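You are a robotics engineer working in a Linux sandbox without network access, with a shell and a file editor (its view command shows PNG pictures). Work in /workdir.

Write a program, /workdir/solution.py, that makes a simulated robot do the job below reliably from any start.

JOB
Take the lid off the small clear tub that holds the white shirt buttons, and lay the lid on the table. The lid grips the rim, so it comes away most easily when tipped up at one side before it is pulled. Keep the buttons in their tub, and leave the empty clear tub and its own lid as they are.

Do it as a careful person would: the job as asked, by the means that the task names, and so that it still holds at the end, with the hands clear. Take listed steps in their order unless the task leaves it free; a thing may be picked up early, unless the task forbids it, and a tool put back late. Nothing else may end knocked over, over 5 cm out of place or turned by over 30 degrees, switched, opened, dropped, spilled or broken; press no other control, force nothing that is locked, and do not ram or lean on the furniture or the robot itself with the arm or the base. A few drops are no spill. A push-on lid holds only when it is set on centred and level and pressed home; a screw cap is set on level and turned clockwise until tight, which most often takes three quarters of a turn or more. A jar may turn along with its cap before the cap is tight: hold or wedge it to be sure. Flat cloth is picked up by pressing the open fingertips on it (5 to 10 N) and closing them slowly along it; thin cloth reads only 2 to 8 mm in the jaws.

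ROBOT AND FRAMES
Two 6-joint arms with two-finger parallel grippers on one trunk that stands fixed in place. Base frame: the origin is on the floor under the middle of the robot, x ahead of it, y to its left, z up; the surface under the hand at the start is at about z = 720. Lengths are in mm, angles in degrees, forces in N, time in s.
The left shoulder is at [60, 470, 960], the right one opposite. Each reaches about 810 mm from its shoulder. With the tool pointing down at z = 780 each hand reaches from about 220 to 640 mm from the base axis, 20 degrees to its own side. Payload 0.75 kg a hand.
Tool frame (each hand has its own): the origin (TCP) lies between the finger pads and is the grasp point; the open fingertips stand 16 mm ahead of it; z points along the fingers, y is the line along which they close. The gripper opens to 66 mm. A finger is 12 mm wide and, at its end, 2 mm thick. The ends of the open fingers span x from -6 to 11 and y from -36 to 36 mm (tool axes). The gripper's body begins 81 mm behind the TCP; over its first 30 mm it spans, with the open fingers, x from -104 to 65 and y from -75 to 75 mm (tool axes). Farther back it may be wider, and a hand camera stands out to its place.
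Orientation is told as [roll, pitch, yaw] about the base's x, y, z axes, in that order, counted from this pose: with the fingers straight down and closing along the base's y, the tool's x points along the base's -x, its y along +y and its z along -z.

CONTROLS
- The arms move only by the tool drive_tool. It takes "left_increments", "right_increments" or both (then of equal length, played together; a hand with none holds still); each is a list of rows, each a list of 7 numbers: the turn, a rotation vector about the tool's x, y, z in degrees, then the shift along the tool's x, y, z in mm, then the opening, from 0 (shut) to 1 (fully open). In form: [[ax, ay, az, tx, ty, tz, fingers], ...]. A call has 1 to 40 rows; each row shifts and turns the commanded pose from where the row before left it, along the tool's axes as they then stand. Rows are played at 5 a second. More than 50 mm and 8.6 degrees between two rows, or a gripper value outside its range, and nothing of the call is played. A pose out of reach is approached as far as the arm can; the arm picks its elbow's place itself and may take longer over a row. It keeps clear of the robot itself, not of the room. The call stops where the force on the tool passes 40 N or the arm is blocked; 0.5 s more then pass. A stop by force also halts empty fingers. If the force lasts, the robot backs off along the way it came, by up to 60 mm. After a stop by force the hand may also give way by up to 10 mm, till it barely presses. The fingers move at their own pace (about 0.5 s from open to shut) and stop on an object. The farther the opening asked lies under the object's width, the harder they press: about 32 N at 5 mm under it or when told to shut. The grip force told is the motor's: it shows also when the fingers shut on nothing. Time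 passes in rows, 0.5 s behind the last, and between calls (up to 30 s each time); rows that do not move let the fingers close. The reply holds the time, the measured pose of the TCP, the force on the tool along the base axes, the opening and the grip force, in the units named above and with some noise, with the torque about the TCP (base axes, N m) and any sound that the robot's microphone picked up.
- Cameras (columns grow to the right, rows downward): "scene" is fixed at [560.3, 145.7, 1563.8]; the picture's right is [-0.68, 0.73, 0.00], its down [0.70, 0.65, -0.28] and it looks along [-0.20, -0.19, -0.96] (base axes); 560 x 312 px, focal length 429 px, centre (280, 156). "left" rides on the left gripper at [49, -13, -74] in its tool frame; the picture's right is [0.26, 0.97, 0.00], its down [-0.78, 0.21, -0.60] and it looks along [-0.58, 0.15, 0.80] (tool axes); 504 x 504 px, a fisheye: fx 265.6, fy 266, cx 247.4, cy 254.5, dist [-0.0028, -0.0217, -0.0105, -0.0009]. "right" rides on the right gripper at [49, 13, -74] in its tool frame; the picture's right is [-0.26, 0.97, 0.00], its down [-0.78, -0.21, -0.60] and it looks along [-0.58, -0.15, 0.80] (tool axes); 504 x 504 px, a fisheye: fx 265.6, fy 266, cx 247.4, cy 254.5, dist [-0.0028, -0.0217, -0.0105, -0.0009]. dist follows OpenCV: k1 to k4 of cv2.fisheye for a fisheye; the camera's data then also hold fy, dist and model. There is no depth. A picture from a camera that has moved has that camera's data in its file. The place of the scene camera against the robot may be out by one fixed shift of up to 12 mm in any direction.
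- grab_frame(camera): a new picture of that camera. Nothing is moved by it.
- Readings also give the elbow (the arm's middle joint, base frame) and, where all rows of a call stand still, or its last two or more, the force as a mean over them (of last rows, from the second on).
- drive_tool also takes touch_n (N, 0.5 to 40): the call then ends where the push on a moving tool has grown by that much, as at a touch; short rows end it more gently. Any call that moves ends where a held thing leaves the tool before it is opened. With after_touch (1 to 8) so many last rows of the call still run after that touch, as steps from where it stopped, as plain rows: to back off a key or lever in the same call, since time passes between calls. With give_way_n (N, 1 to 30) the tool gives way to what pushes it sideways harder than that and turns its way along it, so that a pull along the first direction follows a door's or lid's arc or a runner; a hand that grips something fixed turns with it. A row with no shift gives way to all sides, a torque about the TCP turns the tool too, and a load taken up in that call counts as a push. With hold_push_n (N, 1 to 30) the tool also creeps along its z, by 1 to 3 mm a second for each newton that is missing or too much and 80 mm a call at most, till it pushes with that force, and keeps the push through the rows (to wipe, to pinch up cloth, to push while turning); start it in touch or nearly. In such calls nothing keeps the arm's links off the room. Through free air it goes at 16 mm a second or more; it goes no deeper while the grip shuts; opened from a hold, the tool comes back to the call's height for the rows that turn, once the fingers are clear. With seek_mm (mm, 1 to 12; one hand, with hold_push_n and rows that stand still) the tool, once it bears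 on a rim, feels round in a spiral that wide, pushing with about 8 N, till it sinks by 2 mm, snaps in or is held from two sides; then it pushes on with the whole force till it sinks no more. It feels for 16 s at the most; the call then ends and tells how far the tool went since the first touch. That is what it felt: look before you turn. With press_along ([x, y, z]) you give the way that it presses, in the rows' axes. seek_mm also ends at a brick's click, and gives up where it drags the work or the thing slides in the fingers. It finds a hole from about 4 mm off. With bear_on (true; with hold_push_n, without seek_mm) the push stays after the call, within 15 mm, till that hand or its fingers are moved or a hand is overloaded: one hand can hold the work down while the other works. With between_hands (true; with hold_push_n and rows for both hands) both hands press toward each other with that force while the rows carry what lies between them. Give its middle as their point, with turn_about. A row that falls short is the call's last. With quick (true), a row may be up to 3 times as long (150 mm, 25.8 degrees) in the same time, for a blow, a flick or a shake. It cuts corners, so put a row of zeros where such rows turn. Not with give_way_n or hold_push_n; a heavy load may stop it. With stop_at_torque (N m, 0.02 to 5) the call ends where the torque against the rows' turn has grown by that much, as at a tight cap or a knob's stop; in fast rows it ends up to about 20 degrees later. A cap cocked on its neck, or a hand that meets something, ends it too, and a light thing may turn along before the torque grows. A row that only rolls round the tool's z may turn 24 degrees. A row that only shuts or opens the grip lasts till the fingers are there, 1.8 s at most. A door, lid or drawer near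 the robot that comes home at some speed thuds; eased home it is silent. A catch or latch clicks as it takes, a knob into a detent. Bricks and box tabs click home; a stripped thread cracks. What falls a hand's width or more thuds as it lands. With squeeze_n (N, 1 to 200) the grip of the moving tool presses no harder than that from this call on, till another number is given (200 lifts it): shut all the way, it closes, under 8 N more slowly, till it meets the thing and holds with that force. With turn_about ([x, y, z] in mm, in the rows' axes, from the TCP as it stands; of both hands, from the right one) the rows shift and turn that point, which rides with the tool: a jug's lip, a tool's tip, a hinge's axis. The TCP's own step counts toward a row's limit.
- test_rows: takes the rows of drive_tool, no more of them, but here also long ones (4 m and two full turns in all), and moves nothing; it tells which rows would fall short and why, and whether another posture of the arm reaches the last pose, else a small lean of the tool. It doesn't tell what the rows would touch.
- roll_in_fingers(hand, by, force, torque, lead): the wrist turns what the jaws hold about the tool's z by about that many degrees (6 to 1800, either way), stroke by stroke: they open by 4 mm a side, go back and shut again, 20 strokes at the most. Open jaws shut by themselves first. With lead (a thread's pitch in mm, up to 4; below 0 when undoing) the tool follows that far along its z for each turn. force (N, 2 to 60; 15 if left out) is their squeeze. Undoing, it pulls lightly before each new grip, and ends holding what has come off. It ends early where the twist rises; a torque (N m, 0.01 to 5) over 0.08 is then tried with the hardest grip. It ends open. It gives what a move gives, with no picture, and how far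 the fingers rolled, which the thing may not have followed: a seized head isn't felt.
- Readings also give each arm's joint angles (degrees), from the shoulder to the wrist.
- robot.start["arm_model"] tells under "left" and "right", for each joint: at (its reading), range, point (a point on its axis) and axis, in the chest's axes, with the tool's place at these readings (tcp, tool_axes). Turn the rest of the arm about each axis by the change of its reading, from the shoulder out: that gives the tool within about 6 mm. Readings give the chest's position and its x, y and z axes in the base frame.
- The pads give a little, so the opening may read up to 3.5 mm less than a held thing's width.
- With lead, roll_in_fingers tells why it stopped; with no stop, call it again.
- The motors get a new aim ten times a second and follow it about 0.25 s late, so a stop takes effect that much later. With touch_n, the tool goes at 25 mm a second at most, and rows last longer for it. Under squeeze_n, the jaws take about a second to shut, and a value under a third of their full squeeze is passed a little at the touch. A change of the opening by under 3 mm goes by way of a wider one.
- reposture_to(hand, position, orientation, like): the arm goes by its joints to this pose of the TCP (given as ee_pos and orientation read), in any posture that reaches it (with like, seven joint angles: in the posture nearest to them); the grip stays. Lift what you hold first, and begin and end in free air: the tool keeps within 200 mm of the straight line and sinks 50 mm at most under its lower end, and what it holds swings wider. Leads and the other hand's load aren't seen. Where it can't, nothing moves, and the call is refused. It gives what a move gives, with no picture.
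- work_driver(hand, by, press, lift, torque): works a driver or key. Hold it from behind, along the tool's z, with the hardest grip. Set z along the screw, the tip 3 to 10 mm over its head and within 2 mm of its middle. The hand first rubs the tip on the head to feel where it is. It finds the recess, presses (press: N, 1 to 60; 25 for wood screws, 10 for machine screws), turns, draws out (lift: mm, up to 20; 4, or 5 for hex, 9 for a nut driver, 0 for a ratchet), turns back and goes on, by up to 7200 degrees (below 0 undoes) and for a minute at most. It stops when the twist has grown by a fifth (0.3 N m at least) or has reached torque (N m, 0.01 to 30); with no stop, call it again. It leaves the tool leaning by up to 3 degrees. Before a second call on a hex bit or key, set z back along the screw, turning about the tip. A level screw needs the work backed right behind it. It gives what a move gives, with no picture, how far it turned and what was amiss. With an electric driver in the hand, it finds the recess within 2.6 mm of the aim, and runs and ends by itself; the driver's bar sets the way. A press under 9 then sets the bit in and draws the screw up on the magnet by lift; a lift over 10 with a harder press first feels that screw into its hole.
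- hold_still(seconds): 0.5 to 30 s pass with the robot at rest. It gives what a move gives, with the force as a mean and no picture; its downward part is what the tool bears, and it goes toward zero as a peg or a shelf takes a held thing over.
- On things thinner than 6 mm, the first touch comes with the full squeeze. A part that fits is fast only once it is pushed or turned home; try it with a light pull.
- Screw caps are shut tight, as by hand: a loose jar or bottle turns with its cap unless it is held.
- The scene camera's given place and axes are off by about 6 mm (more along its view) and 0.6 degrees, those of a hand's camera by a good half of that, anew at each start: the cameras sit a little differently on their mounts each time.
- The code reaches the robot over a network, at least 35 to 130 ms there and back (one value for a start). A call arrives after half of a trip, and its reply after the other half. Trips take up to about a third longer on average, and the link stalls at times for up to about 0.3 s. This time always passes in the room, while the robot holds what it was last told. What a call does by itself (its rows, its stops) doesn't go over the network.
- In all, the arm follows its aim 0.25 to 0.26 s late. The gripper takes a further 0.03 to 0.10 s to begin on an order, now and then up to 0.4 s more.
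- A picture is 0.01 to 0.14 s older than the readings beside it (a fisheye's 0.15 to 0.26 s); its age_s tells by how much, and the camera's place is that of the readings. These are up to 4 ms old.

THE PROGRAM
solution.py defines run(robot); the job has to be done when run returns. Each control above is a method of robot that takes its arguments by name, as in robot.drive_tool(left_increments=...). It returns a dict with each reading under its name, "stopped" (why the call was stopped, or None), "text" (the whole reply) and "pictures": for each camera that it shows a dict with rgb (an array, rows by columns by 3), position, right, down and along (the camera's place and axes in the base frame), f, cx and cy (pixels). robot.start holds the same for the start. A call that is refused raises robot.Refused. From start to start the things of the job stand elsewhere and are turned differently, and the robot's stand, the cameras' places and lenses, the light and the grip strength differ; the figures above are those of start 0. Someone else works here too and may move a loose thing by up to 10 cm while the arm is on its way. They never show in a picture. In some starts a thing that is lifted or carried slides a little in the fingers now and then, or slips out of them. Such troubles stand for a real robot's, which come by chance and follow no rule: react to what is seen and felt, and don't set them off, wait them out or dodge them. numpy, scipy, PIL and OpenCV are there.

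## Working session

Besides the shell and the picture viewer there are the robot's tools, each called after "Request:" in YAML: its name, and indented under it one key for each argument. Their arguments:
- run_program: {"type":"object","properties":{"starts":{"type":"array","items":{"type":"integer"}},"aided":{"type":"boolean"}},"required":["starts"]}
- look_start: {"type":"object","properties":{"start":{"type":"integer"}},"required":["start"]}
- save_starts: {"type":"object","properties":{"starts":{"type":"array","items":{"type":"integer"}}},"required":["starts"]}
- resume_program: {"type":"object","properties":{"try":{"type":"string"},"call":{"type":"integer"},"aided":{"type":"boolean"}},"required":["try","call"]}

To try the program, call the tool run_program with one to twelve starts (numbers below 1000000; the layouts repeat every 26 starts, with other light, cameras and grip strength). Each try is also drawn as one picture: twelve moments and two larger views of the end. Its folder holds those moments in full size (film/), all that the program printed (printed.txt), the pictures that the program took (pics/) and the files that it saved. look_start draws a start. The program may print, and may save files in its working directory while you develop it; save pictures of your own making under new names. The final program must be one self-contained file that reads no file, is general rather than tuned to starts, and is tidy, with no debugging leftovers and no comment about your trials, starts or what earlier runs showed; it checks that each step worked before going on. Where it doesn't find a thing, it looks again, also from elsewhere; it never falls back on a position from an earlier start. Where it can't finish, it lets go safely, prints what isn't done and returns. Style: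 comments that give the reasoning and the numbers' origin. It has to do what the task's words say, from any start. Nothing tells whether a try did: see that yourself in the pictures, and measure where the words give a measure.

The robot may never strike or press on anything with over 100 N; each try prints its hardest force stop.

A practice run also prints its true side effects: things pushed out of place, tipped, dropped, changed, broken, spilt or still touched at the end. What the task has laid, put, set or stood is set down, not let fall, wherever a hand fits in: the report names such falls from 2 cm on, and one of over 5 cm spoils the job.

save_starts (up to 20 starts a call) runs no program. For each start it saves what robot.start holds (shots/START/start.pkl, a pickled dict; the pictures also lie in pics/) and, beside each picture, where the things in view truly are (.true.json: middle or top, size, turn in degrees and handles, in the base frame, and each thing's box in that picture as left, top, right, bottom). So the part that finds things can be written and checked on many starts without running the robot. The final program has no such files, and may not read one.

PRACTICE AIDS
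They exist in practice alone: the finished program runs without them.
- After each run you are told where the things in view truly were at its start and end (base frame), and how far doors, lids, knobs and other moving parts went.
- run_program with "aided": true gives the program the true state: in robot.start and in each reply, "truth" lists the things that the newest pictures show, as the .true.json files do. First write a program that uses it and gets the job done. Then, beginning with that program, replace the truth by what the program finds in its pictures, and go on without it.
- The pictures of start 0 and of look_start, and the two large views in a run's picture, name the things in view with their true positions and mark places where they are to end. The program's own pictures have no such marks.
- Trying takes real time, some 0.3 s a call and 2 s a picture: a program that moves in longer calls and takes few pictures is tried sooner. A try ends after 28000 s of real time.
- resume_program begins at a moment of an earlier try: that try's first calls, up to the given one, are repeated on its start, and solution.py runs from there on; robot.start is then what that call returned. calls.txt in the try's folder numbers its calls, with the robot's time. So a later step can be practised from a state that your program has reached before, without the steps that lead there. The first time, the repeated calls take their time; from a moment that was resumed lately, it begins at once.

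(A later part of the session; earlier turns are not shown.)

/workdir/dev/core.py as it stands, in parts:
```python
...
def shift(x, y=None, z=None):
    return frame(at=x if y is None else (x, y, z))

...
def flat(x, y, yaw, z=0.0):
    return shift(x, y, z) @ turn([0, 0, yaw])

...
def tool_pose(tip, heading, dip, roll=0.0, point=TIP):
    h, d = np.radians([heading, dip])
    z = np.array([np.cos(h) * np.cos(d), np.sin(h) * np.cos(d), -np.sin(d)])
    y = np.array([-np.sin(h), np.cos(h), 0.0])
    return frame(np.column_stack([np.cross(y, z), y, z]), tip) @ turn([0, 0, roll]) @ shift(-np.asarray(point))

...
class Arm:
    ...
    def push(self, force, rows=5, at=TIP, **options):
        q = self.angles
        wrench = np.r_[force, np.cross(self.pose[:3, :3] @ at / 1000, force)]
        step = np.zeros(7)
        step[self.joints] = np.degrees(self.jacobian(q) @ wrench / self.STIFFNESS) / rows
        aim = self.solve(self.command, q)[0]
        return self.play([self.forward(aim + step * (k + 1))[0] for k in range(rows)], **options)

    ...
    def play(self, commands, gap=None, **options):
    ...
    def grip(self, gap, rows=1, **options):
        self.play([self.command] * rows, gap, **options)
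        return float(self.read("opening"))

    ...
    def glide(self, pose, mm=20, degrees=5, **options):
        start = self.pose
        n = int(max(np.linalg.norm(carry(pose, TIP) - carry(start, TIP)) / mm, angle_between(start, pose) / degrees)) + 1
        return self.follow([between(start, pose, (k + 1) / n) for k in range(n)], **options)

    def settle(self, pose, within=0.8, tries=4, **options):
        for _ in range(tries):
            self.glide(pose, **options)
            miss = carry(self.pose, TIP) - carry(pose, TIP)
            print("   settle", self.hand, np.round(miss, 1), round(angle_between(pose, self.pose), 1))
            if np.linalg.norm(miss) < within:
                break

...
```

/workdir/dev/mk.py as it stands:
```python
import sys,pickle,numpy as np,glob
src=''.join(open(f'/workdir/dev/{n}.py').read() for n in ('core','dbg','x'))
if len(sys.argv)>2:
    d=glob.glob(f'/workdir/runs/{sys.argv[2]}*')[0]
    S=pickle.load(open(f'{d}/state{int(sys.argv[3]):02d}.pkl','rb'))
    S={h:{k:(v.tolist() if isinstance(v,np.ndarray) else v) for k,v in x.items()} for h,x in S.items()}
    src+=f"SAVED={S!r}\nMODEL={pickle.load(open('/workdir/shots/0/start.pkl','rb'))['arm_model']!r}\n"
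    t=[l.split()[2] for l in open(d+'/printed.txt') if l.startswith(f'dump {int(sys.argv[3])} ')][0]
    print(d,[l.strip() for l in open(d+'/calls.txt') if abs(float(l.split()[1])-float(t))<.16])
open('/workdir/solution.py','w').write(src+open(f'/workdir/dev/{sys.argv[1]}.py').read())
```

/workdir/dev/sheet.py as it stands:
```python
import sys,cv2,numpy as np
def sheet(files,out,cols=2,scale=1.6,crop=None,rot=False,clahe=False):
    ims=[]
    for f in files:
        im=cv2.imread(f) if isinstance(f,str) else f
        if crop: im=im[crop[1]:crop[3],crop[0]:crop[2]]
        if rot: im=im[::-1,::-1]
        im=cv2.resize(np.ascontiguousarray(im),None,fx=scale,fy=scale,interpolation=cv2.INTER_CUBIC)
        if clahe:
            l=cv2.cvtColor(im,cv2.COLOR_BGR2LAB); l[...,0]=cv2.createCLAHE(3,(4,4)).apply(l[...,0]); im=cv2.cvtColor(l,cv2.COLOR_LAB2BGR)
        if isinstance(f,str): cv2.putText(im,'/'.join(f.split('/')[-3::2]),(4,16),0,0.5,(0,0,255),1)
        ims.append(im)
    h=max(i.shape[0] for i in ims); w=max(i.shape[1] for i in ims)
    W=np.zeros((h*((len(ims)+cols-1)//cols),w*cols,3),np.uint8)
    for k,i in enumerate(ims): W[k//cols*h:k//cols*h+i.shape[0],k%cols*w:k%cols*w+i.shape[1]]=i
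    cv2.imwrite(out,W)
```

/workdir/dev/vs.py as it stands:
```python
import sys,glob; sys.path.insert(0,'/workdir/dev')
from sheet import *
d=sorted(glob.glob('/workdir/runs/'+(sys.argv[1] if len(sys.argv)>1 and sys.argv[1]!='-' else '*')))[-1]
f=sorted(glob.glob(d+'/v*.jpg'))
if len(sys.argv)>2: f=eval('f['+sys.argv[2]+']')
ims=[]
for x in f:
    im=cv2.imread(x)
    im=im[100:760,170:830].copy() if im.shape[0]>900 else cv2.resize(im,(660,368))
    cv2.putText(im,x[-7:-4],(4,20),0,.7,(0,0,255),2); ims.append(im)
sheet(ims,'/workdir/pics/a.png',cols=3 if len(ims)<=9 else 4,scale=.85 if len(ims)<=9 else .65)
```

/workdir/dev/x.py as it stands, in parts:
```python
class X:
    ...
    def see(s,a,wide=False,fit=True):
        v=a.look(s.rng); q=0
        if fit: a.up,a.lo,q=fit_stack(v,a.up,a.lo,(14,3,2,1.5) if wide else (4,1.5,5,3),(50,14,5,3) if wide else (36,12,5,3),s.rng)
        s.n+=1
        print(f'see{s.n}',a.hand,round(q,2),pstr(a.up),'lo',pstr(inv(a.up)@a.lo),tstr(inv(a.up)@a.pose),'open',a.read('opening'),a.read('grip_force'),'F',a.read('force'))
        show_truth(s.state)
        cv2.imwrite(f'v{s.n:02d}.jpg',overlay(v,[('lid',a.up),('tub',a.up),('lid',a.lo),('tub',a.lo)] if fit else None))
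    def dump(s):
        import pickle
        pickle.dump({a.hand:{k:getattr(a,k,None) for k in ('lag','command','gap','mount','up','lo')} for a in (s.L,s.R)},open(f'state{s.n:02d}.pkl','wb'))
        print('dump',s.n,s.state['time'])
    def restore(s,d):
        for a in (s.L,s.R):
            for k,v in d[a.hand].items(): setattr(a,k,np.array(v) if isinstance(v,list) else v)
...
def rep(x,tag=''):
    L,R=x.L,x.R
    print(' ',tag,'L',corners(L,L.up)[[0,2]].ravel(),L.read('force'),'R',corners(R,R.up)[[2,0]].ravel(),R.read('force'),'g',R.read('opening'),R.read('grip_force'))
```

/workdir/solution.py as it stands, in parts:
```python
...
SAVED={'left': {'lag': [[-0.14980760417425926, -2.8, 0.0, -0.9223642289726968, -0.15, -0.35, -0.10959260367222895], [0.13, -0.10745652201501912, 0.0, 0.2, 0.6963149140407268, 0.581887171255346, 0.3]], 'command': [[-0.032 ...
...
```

View /workdir/pics/a.png

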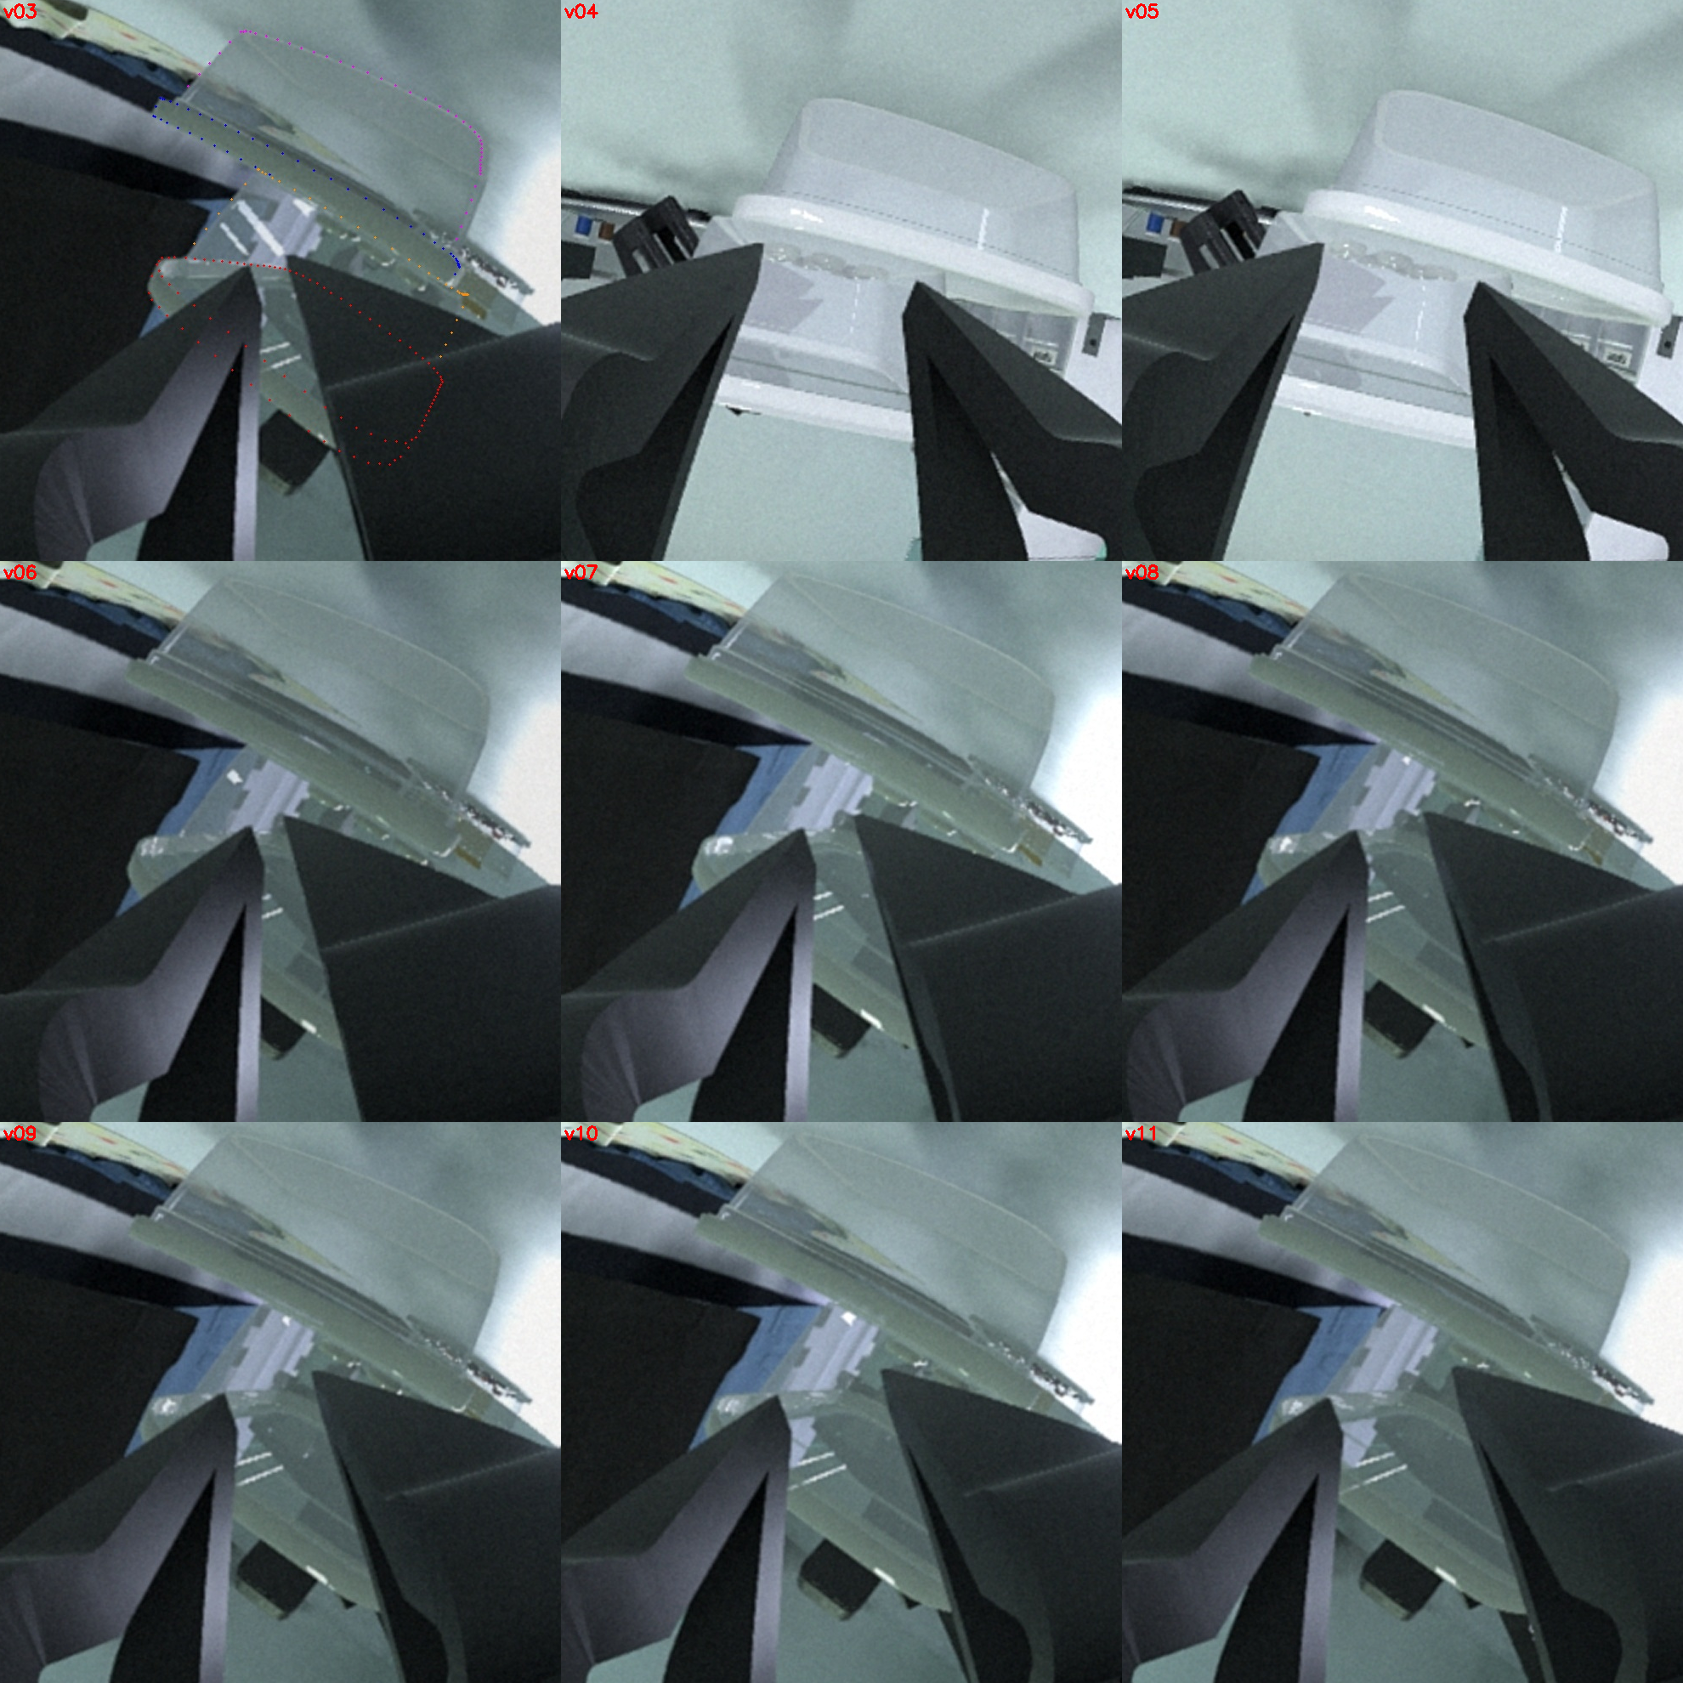

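```bash
cd /workdir && cat > dev/e11.py <<'EOF'
def run(robot):
    x=X(robot); L,R=x.L,x.R; x.restore(SAVED)
    for g in (12,16,20,24):
        R.play([R.command@shift(0,-1,0),R.command@shift(0,-2,0)],g); rep(x,g)
        if 'pop' in x.state['text']: break
    print({k:v for k,v in x.state.items() if not k.startswith(('left','right','chest','pictures','truth','text','arm_model'))})
    R.grip(g,10); rep(x,'wait'); x.see(R,fit=False); x.dump()
    R.play([R.command@shift(0,2,0),R.command@shift(0,4,0)],g-8); rep(x,'close')
    for k in range(2):
        R.push([0,-7,0]); rep(x,'R')
        L.push([0,7,0]); rep(x,'L')
    R.glide(shift(-12,-25,0)@R.pose,mm=5); R.grip(30); x.see(R); x.see(L); x.dump()
    R.settle(R.up@tool_pose([-12,-72,42],60,15,-90),tries=2); x.see(R)
    R.settle(R.up@tool_pose([-3,-58,42],60,15,-90),mm=4,tries=2); x.see(R)
    R.glide(R.up@tool_pose([0,-51,42],60,15,-90),mm=2); x.see(R); x.dump()
    R.glide(R.up@tool_pose([0,-51,58],60,15,-90),mm=2); x.see(R,fit=False); x.see(L,fit=False); x.dump()
EOF
python3 dev/mk.py e11 014 6
```

```text
/workdir/runs/014_start0 ['25 38.1 s drive_tool', '26 38.2 s grab_frame']
```

Request:
resume_program:
  try: "runs/014_start0"
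  call: 26
  aided: true

```text
start 0: the program ran to its end; ended at 73 s after 26 calls; force stops 0; side effects: shirt button tub/cap is still touched; picture: runs/015_start0/film.png
truly, at the start (base frame, mm): shirt button tub middle [560.0, 79.0, 782.0], turned 0.0 degrees; white table top [570.0, 165.0, 720.0], turned -90.0 degrees; shirt button tub lid middle [560.0, 79.0, 801.0], turned 0.0 degrees; 12.5 mm flower button middle [506.0, 403.0, 730.0], turned 52.0 degrees; 15 mm domed button middle [486.0, 411.0, 727.0], turned -26.0 degrees; 15 mm domed button middle [499.0, 412.0, 729.0], turned 84.0 degrees; 12.5 mm button middle [508.0, 415.0, 730.0], turned -54.0 degrees; 15 mm button middle [498.0, 424.0, 730.0], turned 48.0 degrees; 10 mm button middle [486.0, 430.0, 728.0], turned -159.0 degrees; 15 mm flower button middle [515.0, 426.0, 730.0], turned 102.0 degrees; 12.5 mm flower button middle [486.0, 442.0, 728.0], turned -63.0 degrees; sorting tub lid middle [590.0, 80.0, 758.0], turned -90.0 degrees; 15 mm flower button middle [519.0, 437.0, 733.0], turned -81.0 degrees; 12.5 mm flower button middle [495.0, 440.0, 726.0], turned 36.0 degrees; mixed button tub middle [543.0, 433.0, 745.0], turned -93.0 degrees; 12.5 mm domed button middle [504.0, 446.0, 730.0], turned 135.0 degrees
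truly, at the end (base frame, mm): shirt button tub middle [558.0, 81.0, 786.0], turned 2.0 degrees; white table top [570.0, 165.0, 720.0], turned -90.0 degrees; 11 mm shirt button middle [560.0, 98.0, 768.0], turned 51.0 degrees; 11 mm shirt button middle [546.0, 98.0, 768.0], turned -4.0 degrees; 11 mm shirt button middle [574.0, 95.0, 769.0], turned 83.0 degrees; 11 mm shirt button middle [546.0, 83.0, 769.0], turned -7.0 degrees; shirt button tub lid middle [559.0, 84.0, 805.0], turned 3.0 degrees; 11 mm shirt button middle [572.0, 80.0, 770.0], turned 41.0 degrees; 11 mm shirt button middle [559.0, 78.0, 770.0], turned 58.0 degrees; 11 mm shirt button middle [566.0, 63.0, 771.0], turned 36.0 degrees; 11 mm shirt button middle [553.0, 69.0, 770.0], turned 70.0 degrees; sorting tub lid middle [590.0, 80.0, 760.0], turned -86.0 degrees; sorting tub middle [590.0, 80.0, 740.0], turned -86.0 degrees; mixed button tub middle [543.0, 433.0, 745.0], turned -93.0 degrees; mixed button tub lid middle [547.0, 437.0, 723.0], turned -93.0 degrees; floral offcut middle [873.0, 197.0, 721.0], its own corners [[889.0, 463.0, 720.0], [669.0, 377.0, 720.0], [765.0, 52.0, 727.0], [1026.0, 119.0, 720.0]], 66% lying open
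5.1  3.7] g 15.3 0.0
  L L [-16.9  51.8  15.6  17.   50.8  15.4] [-6.4  1.3  5.1] R [  1.1 -47.2  12.5  11.5 -51.6  23.1] [-4.2 -4.2  2.6] g 15.5 0.1
see2 right 0.26 [548.9  77.1 776.1] [ 3.2 -0.4  3.3] lo [ 33.4   9.8 -42. ] [ 0.   0.  88.2] tip [ -5.5 -74.6  13. ] head 53.4 dip 12.0 open 30.4 0.1 F [  9.    7.3 -11.8]
      T: tub [558, 78, 783] y2 t0 | tub lid [559, 78, 802] y3 t1 | sorting tub [589, 80, 740] y-86 t0 | sorting tub lid [589, 80, 760] y-86 t0
see3 left 0.44 [554.4  76.8 751. ] [3.3 3.  5.7] lo [ 29.5   3.2 -42. ] [ 0.   0.  88.8] tip [ 3.6 54.7  9. ] head -94.6 dip 29.8 open 34.0 0.0 F [-4.4  1.7  4.2]
      T: tub [558, 78, 783] y2 t0 | tub lid [559, 78, 802] y3 t1 | sorting tub [589, 80, 740] y-86 t0 | sorting tub lid [589, 80, 760] y-86 t0
dump 3 55.9
   settle right [ 1.1 -1.2 -1.5] 0.5
   settle right [-0.3  0.   0.4] 0.7
see4 right 0.29 [545.4  83.7 777.1] [2.5 1.  3.2] lo [ 30.    0.5 -42. ] [ 0.   0.  90.2] tip [-10.  -79.3  40.5] head 60.2 dip 13.7 open 30.4 0.1 F [ 14.9  10.9 -11.4]
      T: tub [558, 78, 783] y2 t0 | tub lid [559, 78, 802] y3 t1 | sorting tub [589, 80, 740] y-86 t0 | sorting tub lid [589, 80, 760] y-86 t0
   settle right [-0.3 -0.5 -1.6] 0.5
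   settle right [-0.7  0.7 -0.4] 0.3
see5 right 0.33 [544.6  87.7 775.2] [2.3 0.8 2.9] lo [ 30.1  -3.  -42. ] [ 0.  0. 91.] tip [ -2.6 -61.3  43.5] head 60.7 dip 15.0 open 30.4 0.0 F [-12.1 -10.7   8.5]
      T: tub [558, 78, 783] y2 t0 | tub lid [559, 78, 802] y3 t1 | sorting tub [589, 80, 740] y-86 t0 | sorting tub lid [589, 80, 760] y-86 t0
see6 right 0.34 [545.8  90.2 774.7] [2.4 0.9 2.4] lo [ 29.1  -4.4 -42. ] [ 0.   0.  90.7] tip [  0.2 -53.8  42.8] head 60.5 dip 14.7 open 30.4 0.1 F [-14.4 -13.3   8. ]
      T: tub [559, 80, 783] y2 t0 | tub lid [559, 81, 802] y3 t1 | sorting tub [589, 80, 740] y-86 t0 | sorting tub lid [590, 80, 760] y-87 t0
dump 6 69.7
see7 right 0 [545.8  90.2 774.7] [2.4 0.9 2.4] lo [ 29.1  -4.4 -42. ] [ 0.   0.  90.7] tip [  0.4 -51.3  55.3] head 59.9 dip 15.1 open 30.4 0.0 F [ 10.7   8.8 -10.5]
      T: tub [558, 81, 786] y2 t5 | tub lid [559, 84, 805] y3 t5 | sorting tub [590, 80, 740] y-86 t0 | sorting tub lid [590, 80, 760] y-86 t1
see8 left 0 [554.4  76.8 751. ] [3.3 3.  5.7] lo [ 29.5   3.2 -42. ] [ 0.   0.  88.8] tip [ 4.1 55.4  6.7] head -94.5 dip 29.9 open 34.0 0.1 F [-2.1  1.   2. ]
      T: tub [558, 81, 786] y2 t5 | tub lid [559, 84, 805] y3 t5 | sorting tub [590, 80, 740] y-86 t0 | sorting tub lid [590, 80, 760] y-86 t1
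dump 8 73.1
```

```bash
cd /workdir && dev/pp | head -22; python3 dev/vs.py - 2:8
```

```text
 12 L [-19.6 50.2 15.7 15. 48.8 15.7] [-1.1 19.5 3.7] R [ -4.3 -40.5 16.3 3.1 -43.7 23.8] [ -6.2 -24.4 5.6] g 11.0 0.0
 16 L [-19.9 50. 15.6 14.7 48.6 15.7] [-0.9 20.9 5.3] R [ -5.2 -39.7 15.5 4.6 -43.9 25.5] [ -8.7 -28.4 5.8] g 14.6 0.1
 20 L [-20. 50. 15.5 14.6 48.5 15.6] [-1.3 21. 5.6] R [ -5.7 -39.2 14.8 6.4 -44.3 27.1] [ -9.9 -28.2 5.9] g 18.0 0.1
 24 L [-20.1 49.9 15.6 14.5 48.4 15.8] [-1.7 20.8 4.7] R [ -6.1 -39.1 13.5 8.9 -45.4 28.7] [ -3.8 -21.9 1.6] g 22.3 0.0
{'stopped': None, 'time': 42.4, 'taken': ''}
 wait L [-20.1 49.8 15.5 14.4 48.3 15.7] [-0.7 21.3 4.7] R [ -5.8 -38.9 13.6 9.3 -45.3 28.9] [ -1.3 -21. 1.2] g 22.5 0.1
see1 right 0 [549.4 81.2 775.5] [ 3.7 -0.3 1.5] tip [ 4.3 -44.8 17.6] head 56.0 dip 11.6 open 22.5 0.1 F [ -1.3 -21. 1.2]
 T: tub [555, 82, 782] y-2 t2 | tub lid [555, 82, 801] y-1 t2 | S [588, 83, 740] y-89 t0 | S lid [588, 83, 760] y-90 t2
dump 1 45.0
 close L [-19.8 49.8 15.7 14.8 48.4 15.7] [-0.1 19.6 3.1] R [ -4.4 -38.9 16.5 5.5 -43. 26.8] [ 5.8 -15.9 1.5] g 14.9 0.1
 R L [-19.8 48.4 16.7 14.8 47.2 16.5] [ 0.4 18.5 4.3] R [ -3.4 -41.3 14.1 6.7 -45.5 24.6] [ 3.8 -7.5 -0.1] g 15.1 0.1
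 L L [-19.3 49.4 16.2 15.1 48.2 16. ] [-0.5 10.1 2.8] R [ -3.3 -41.8 13.8 6.7 -45.9 24.1] [ -4.6 -12.5 5.2] g 14.9 0.1
 R L [-21.6 46.2 16. 12.3 44.8 15.9] [-3.8 7.6 3.7] R [ 2.9 -49.2 13. 13.1 -53.5 23.5] [-4.2 -5.1 3.7] g 15.3 0.0
 L L [-16.9 51.8 15.6 17. 50.8 15.4] [-6.4 1.3 5.1] R [ 1.1 -47.2 12.5 11.5 -51.6 23.1] [-4.2 -4.2 2.6] g 15.5 0.1
see2 right 0.26 [548.9 77.1 776.1] [ 3.2 -0.4 3.3] tip [ -5.5 -74.6 13. ] head 53.4 dip 12.0 open 30.4 0.1 F [ 9. 7.3 -11.8]
 T: tub [558, 78, 783] y2 t0 | tub lid [559, 78, 802] y3 t1 | S [589, 80, 740] y-86 t0 | S lid [589, 80, 760] y-86 t0
see3 left 0.44 [554.4 76.8 751. ] [3.3 3. 5.7] tip [ 3.6 54.7 9. ] head -94.6 dip 29.8 open 34.0 0.0 F [-4.4 1.7 4.2]
 T: tub [558, 78, 783] y2 t0 | tub lid [559, 78, 802] y3 t1 | S [589, 80, 740] y-86 t0 | S lid [589, 80, 760] y-86 t0
dump 3 55.9
see4 right 0.29 [545.4 83.7 777.1] [2.5 1. 3.2] tip [-10. -79.3 40.5] head 60.2 dip 13.7 open 30.4 0.1 F [ 14.9 10.9 -11.4]
 T: tub [558, 78, 783] y2 t0 | tub lid [559, 78, 802] y3 t1 | S [589, 80, 740] y-86 t0 | S lid [589, 80, 760] y-86 t0
see5 right 0.33 [544.6 87.7 775.2] [2.3 0.8 2.9] tip [ -2.6 -61.3 43.5] head 60.7 dip 15.0 open 30.4 0.0 F [-12.1 -10.7 8.5]
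```

```bash
cd /workdir && ls runs/015_start0/pics | grep png | tr '\n' ' '; python3 - <<'EOF'
import cv2,glob,numpy as np
a=sorted(glob.glob('/workdir/runs/014_start0/pics/*left.png')); b=sorted(glob.glob('/workdir/runs/015_start0/pics/*left.png')); c=sorted(glob.glob('/workdir/runs/015_start0/pics/*right.png'))
print(a)
ims=[cv2.imread(a[-3])[90:300,140:420],cv2.imread(b[-2])[90:300,140:420],cv2.imread(c[-3])[60:330,130:410],cv2.imread(c[-1])[60:330,130:410]]
ims=[cv2.resize(i,None,fx=2.6,fy=2.6,interpolation=cv2.INTER_CUBIC) for i in ims]
cv2.imwrite('/workdir/pics/a.png',np.vstack([np.hstack(ims[:2]),np.hstack(ims[2:])]))
EOF
```

```text
035_left.png 042_right.png 052_right.png 053_left.png 057_right.png 061_right.png 063_right.png 066_right.png 067_left.png ['/workdir/runs/014_start0/pics/020_left.png', '/workdir/runs/014_start0/pics/028_left.png', '/workdir/runs/014_start0/pics/034_left.png']
```

View /workdir/pics/a.png

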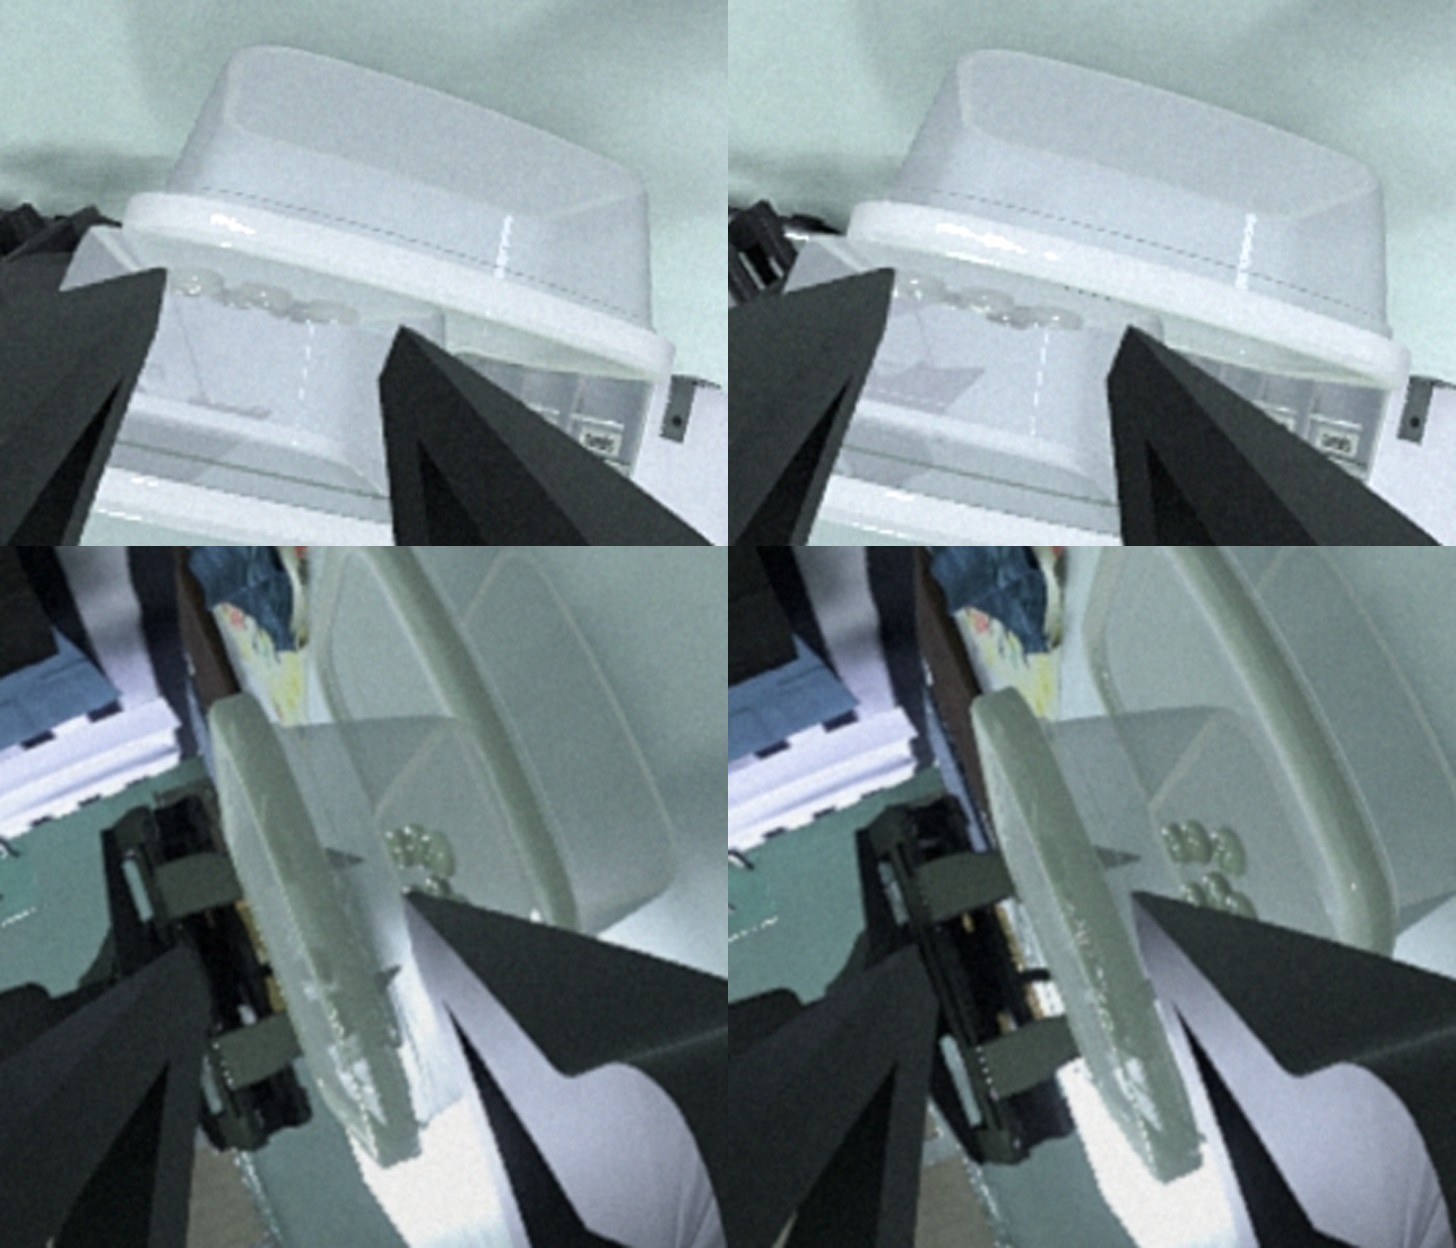

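```bash
cd /workdir && python3 - <<'EOF'
import numpy as np,glob
np.set_printoptions(suppress=True,precision=2,linewidth=200)
d=np.vstack([np.loadtxt(f) for f in glob.glob('/workdir/runs/01[1345]*/log.txt')])
import matplotlib
matplotlib.use('Agg')
import matplotlib.pyplot as plt
f,ax=plt.subplots(2,3,figsize=(13,7))
for j in range(6):
    for h in (0,1):
        m=d[:,0]==h
        ax.flat[j].plot(d[m,7+j],d[m,13+j],'.')
    ax.flat[j].grid()
plt.savefig('/workdir/pics/a.png',dpi=80)
EOF
```

```text
Traceback (most recent call last):
  File "<stdin>", line 4, in <module>
ModuleNotFoundError: No module named 'matplotlib'
```

View /workdir/pics/a.png

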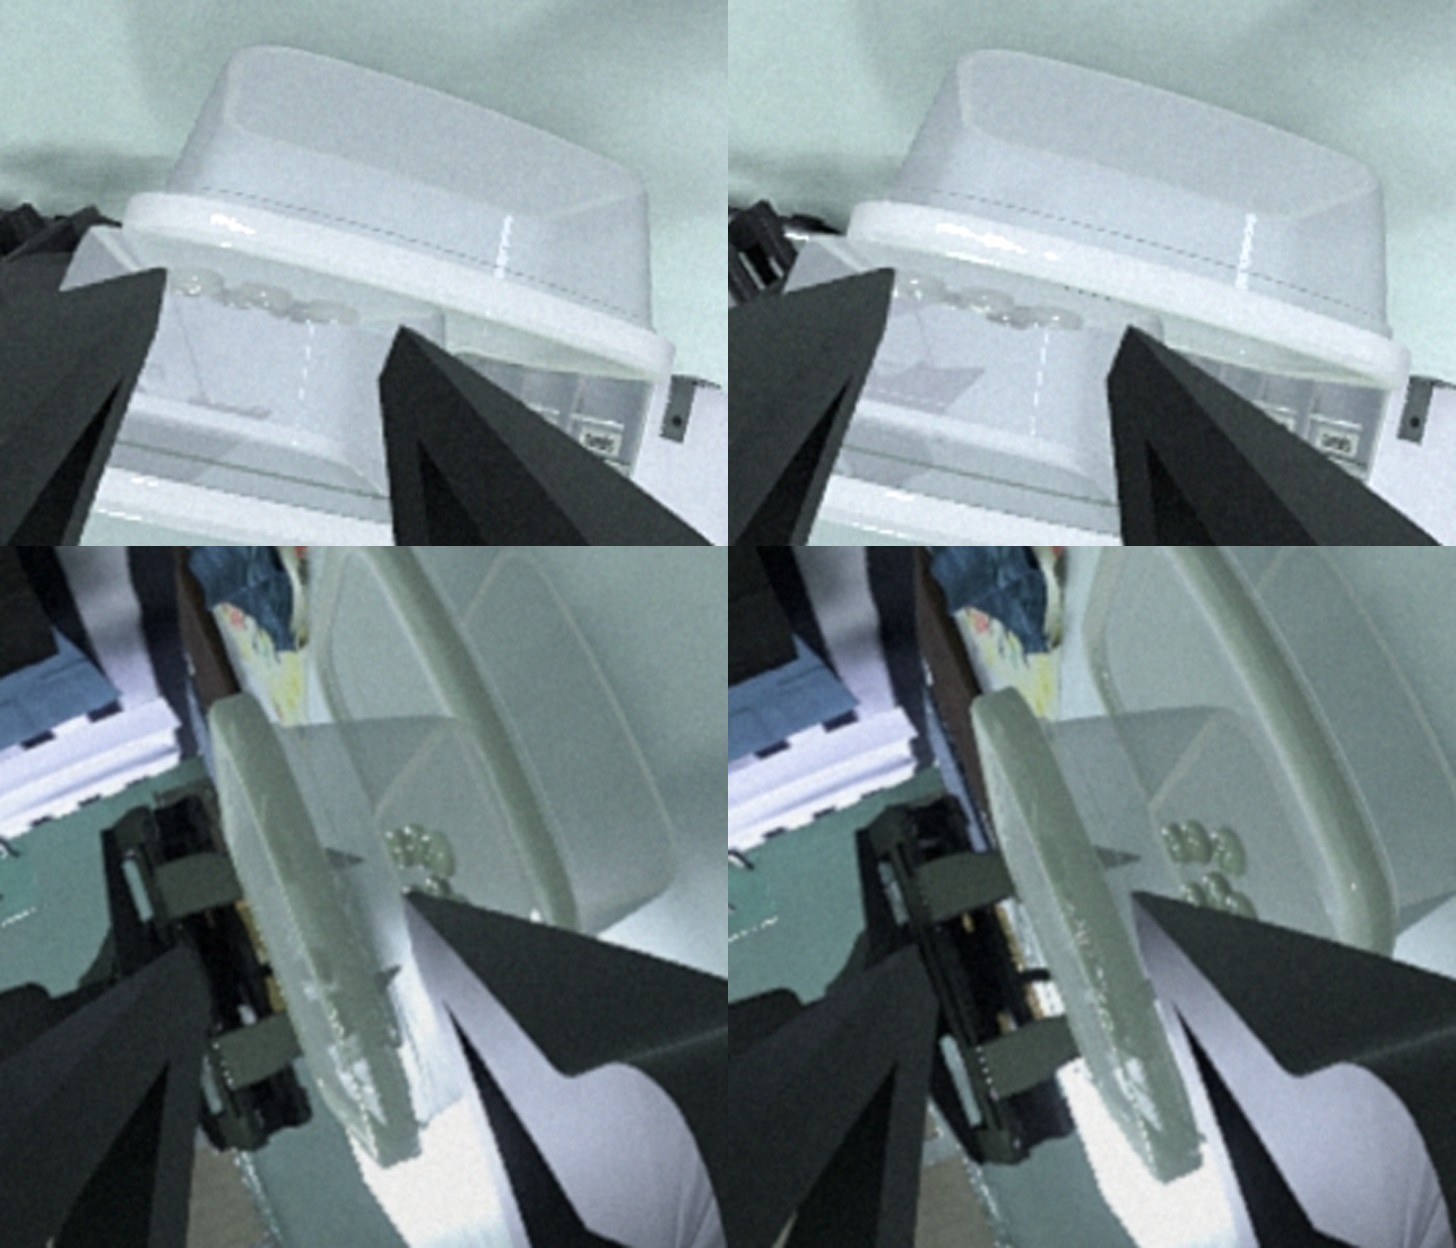

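```bash
cd /workdir && python3 - <<'EOF'
import numpy as np,glob
np.set_printoptions(suppress=True,precision=2,linewidth=200)
d=np.vstack([np.loadtxt(f) for f in glob.glob('/workdir/runs/01[1345]*/log.txt')])
for h in (0,1):
  for j in range(6):
    m=d[:,0]==h; a,b=np.radians(d[m,7+j]),d[m,13+j]
    print(h,j,np.polyfit(a,-b,1),1/np.polyfit(-b,a,1)[:1],round(np.corrcoef(a,-b)[0,1],2),np.percentile(d[m,7+j],[2,15,50,85,98]),np.percentile(b,[2,15,50,85,98]))
d=np.loadtxt('/workdir/runs/014_start0/log.txt'); print(d[:,[0,*range(7,19)]])
EOF
```

```text
0 0 [138.63  -0.83] [205.27] 0.82 [-0.23 -0.15  0.08  1.51  3.18] [-7.13 -3.22 -0.15  2.72  3.12]
0 1 [69.42  2.78] [603.66] 0.34 [-2.91 -1.07 -0.57 -0.24  0.23] [-9.57 -3.25 -0.7  -0.35  1.22]
0 2 [349.67   1.54] [417.49] 0.92 [-0.98 -0.95 -0.45  0.56  0.9 ] [-8.15 -6.53  1.95  3.54  3.64]
0 3 [79.48  0.05] [139.69] 0.75 [-0.74 -0.19  0.32  0.57  0.91] [-1.5  -1.02 -0.56  0.46  1.36]
0 4 [-14.75  -0.26] [-13146.39] -0.03 [-0.48 -0.21  0.06  0.67  0.86] [-5.88 -4.06  1.06  3.65  3.85]
0 5 [ 8.02 -0.01] [34.42] 0.48 [-0.46 -0.33 -0.08  0.09  0.17] [-0.06 -0.03  0.04  0.07  0.13]
1 0 [161.73  -0.23] [182.23] 0.94 [-0.76 -0.3   0.08  3.31  3.45] [-10.29  -8.74  -0.15   2.06   3.91]
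1 1 [190.61   4.38] [195.05] 0.99 [-3.9  -2.99 -1.46 -0.35 -0.25] [-3.6  -3.24  0.44  5.82  8.66]
1 2 [115.95  -0.12] [248.85] 0.68 [-1.42 -1.08 -0.84  0.09  0.31] [-0.75 -0.2   1.27  3.32  4.35]
1 3 [28.33 -0.17] [155.79] 0.43 [-1.2  -0.87 -0.32  0.34  0.76] [-0.57 -0.42  0.36  1.03  1.33]
1 4 [112.23  -0.15] [1076.14] 0.32 [-0.86 -0.5  -0.24  0.16  0.28] [-2.07 -1.76  0.5   2.63  3.79]
1 5 [1.34 0.01] [96.56] 0.12 [-0.76 -0.29  0.16  0.51  0.74] [-0.15 -0.09 -0.03  0.08  0.12]
[[  0.     0.17  -0.32  -0.94   0.09  -0.17   0.19   3.17  -0.57   3.59  -0.88   3.81  -0.02]
 [  0.     0.14  -0.49  -0.54   0.32  -0.17  -0.1    2.59  -0.8    3.52  -0.89   3.56   0.05]
 [  1.    -0.26  -0.42  -0.98  -0.57  -0.28   0.73   0.6   -3.25   1.07  -0.29  -1.2    0.03]
 [  0.     0.12  -0.25  -0.97   0.35  -0.05  -0.04   2.96  -0.61   3.66  -1.12   3.86  -0.07]
 [  0.    -0.2   -0.21  -0.98  -0.08   0.69  -0.19   2.34  -0.1    3.05  -0.77   2.34   0.08]
 [  1.    -0.13  -0.61  -0.63  -0.14  -0.19   0.26   1.15  -2.28   0.01  -0.22  -0.72   0.03]
 [  1.     0.08  -0.27  -1.15  -0.12   0.07   0.52   0.06  -3.68   0.93  -0.31  -1.67  -0.09]
 [  1.     0.08  -0.47  -0.75   0.13  -0.49  -0.07   0.1   -3.26   0.92  -0.25  -1.07  -0.03]
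 [  1.     0.08  -0.43  -0.9   -0.43  -0.07   0.59   0.08  -3.61   1.26  -0.22  -1.79   0.07]
 [  0.     1.48  -0.48  -0.73   0.47   0.66  -0.07  -2.44  -0.58   1.78  -0.97   0.83  -0.03]
 [  1.     1.99  -0.86  -0.95  -0.46  -0.59   0.25  -4.89  -3.27   2.17   0.34  -1.02  -0.11]
 [  0.     3.63  -0.7   -0.63   1.01   0.9   -0.49  -7.82  -0.49   2.99  -1.6    0.51   0.14]
 [  1.     3.66  -1.15  -1.02  -1.01  -0.88   0.29 -10.45  -1.1    2.72   1.3    0.5   -0.15]
 [  1.     3.44  -1.28  -1.05  -1.22  -0.47   0.44  -9.79  -1.     2.92   1.34   0.34  -0.  ]
 [  1.     3.37  -1.39  -0.95  -1.04  -0.5    0.32  -9.61   0.41   4.     1.17   0.14   0.02]
 [  1.     3.34  -1.46  -0.97  -0.97  -0.46   0.2   -9.02   0.44   3.72   0.99   0.2   -0.07]
 [  1.     3.29  -1.58  -0.9   -1.2   -0.4    0.39  -8.72   1.45   3.89   0.92   0.52  -0.01]
 [  1.     3.35  -1.67  -0.93  -0.77  -0.32   0.13  -9.11   0.87   2.53   1.     1.04  -0.15]]
```

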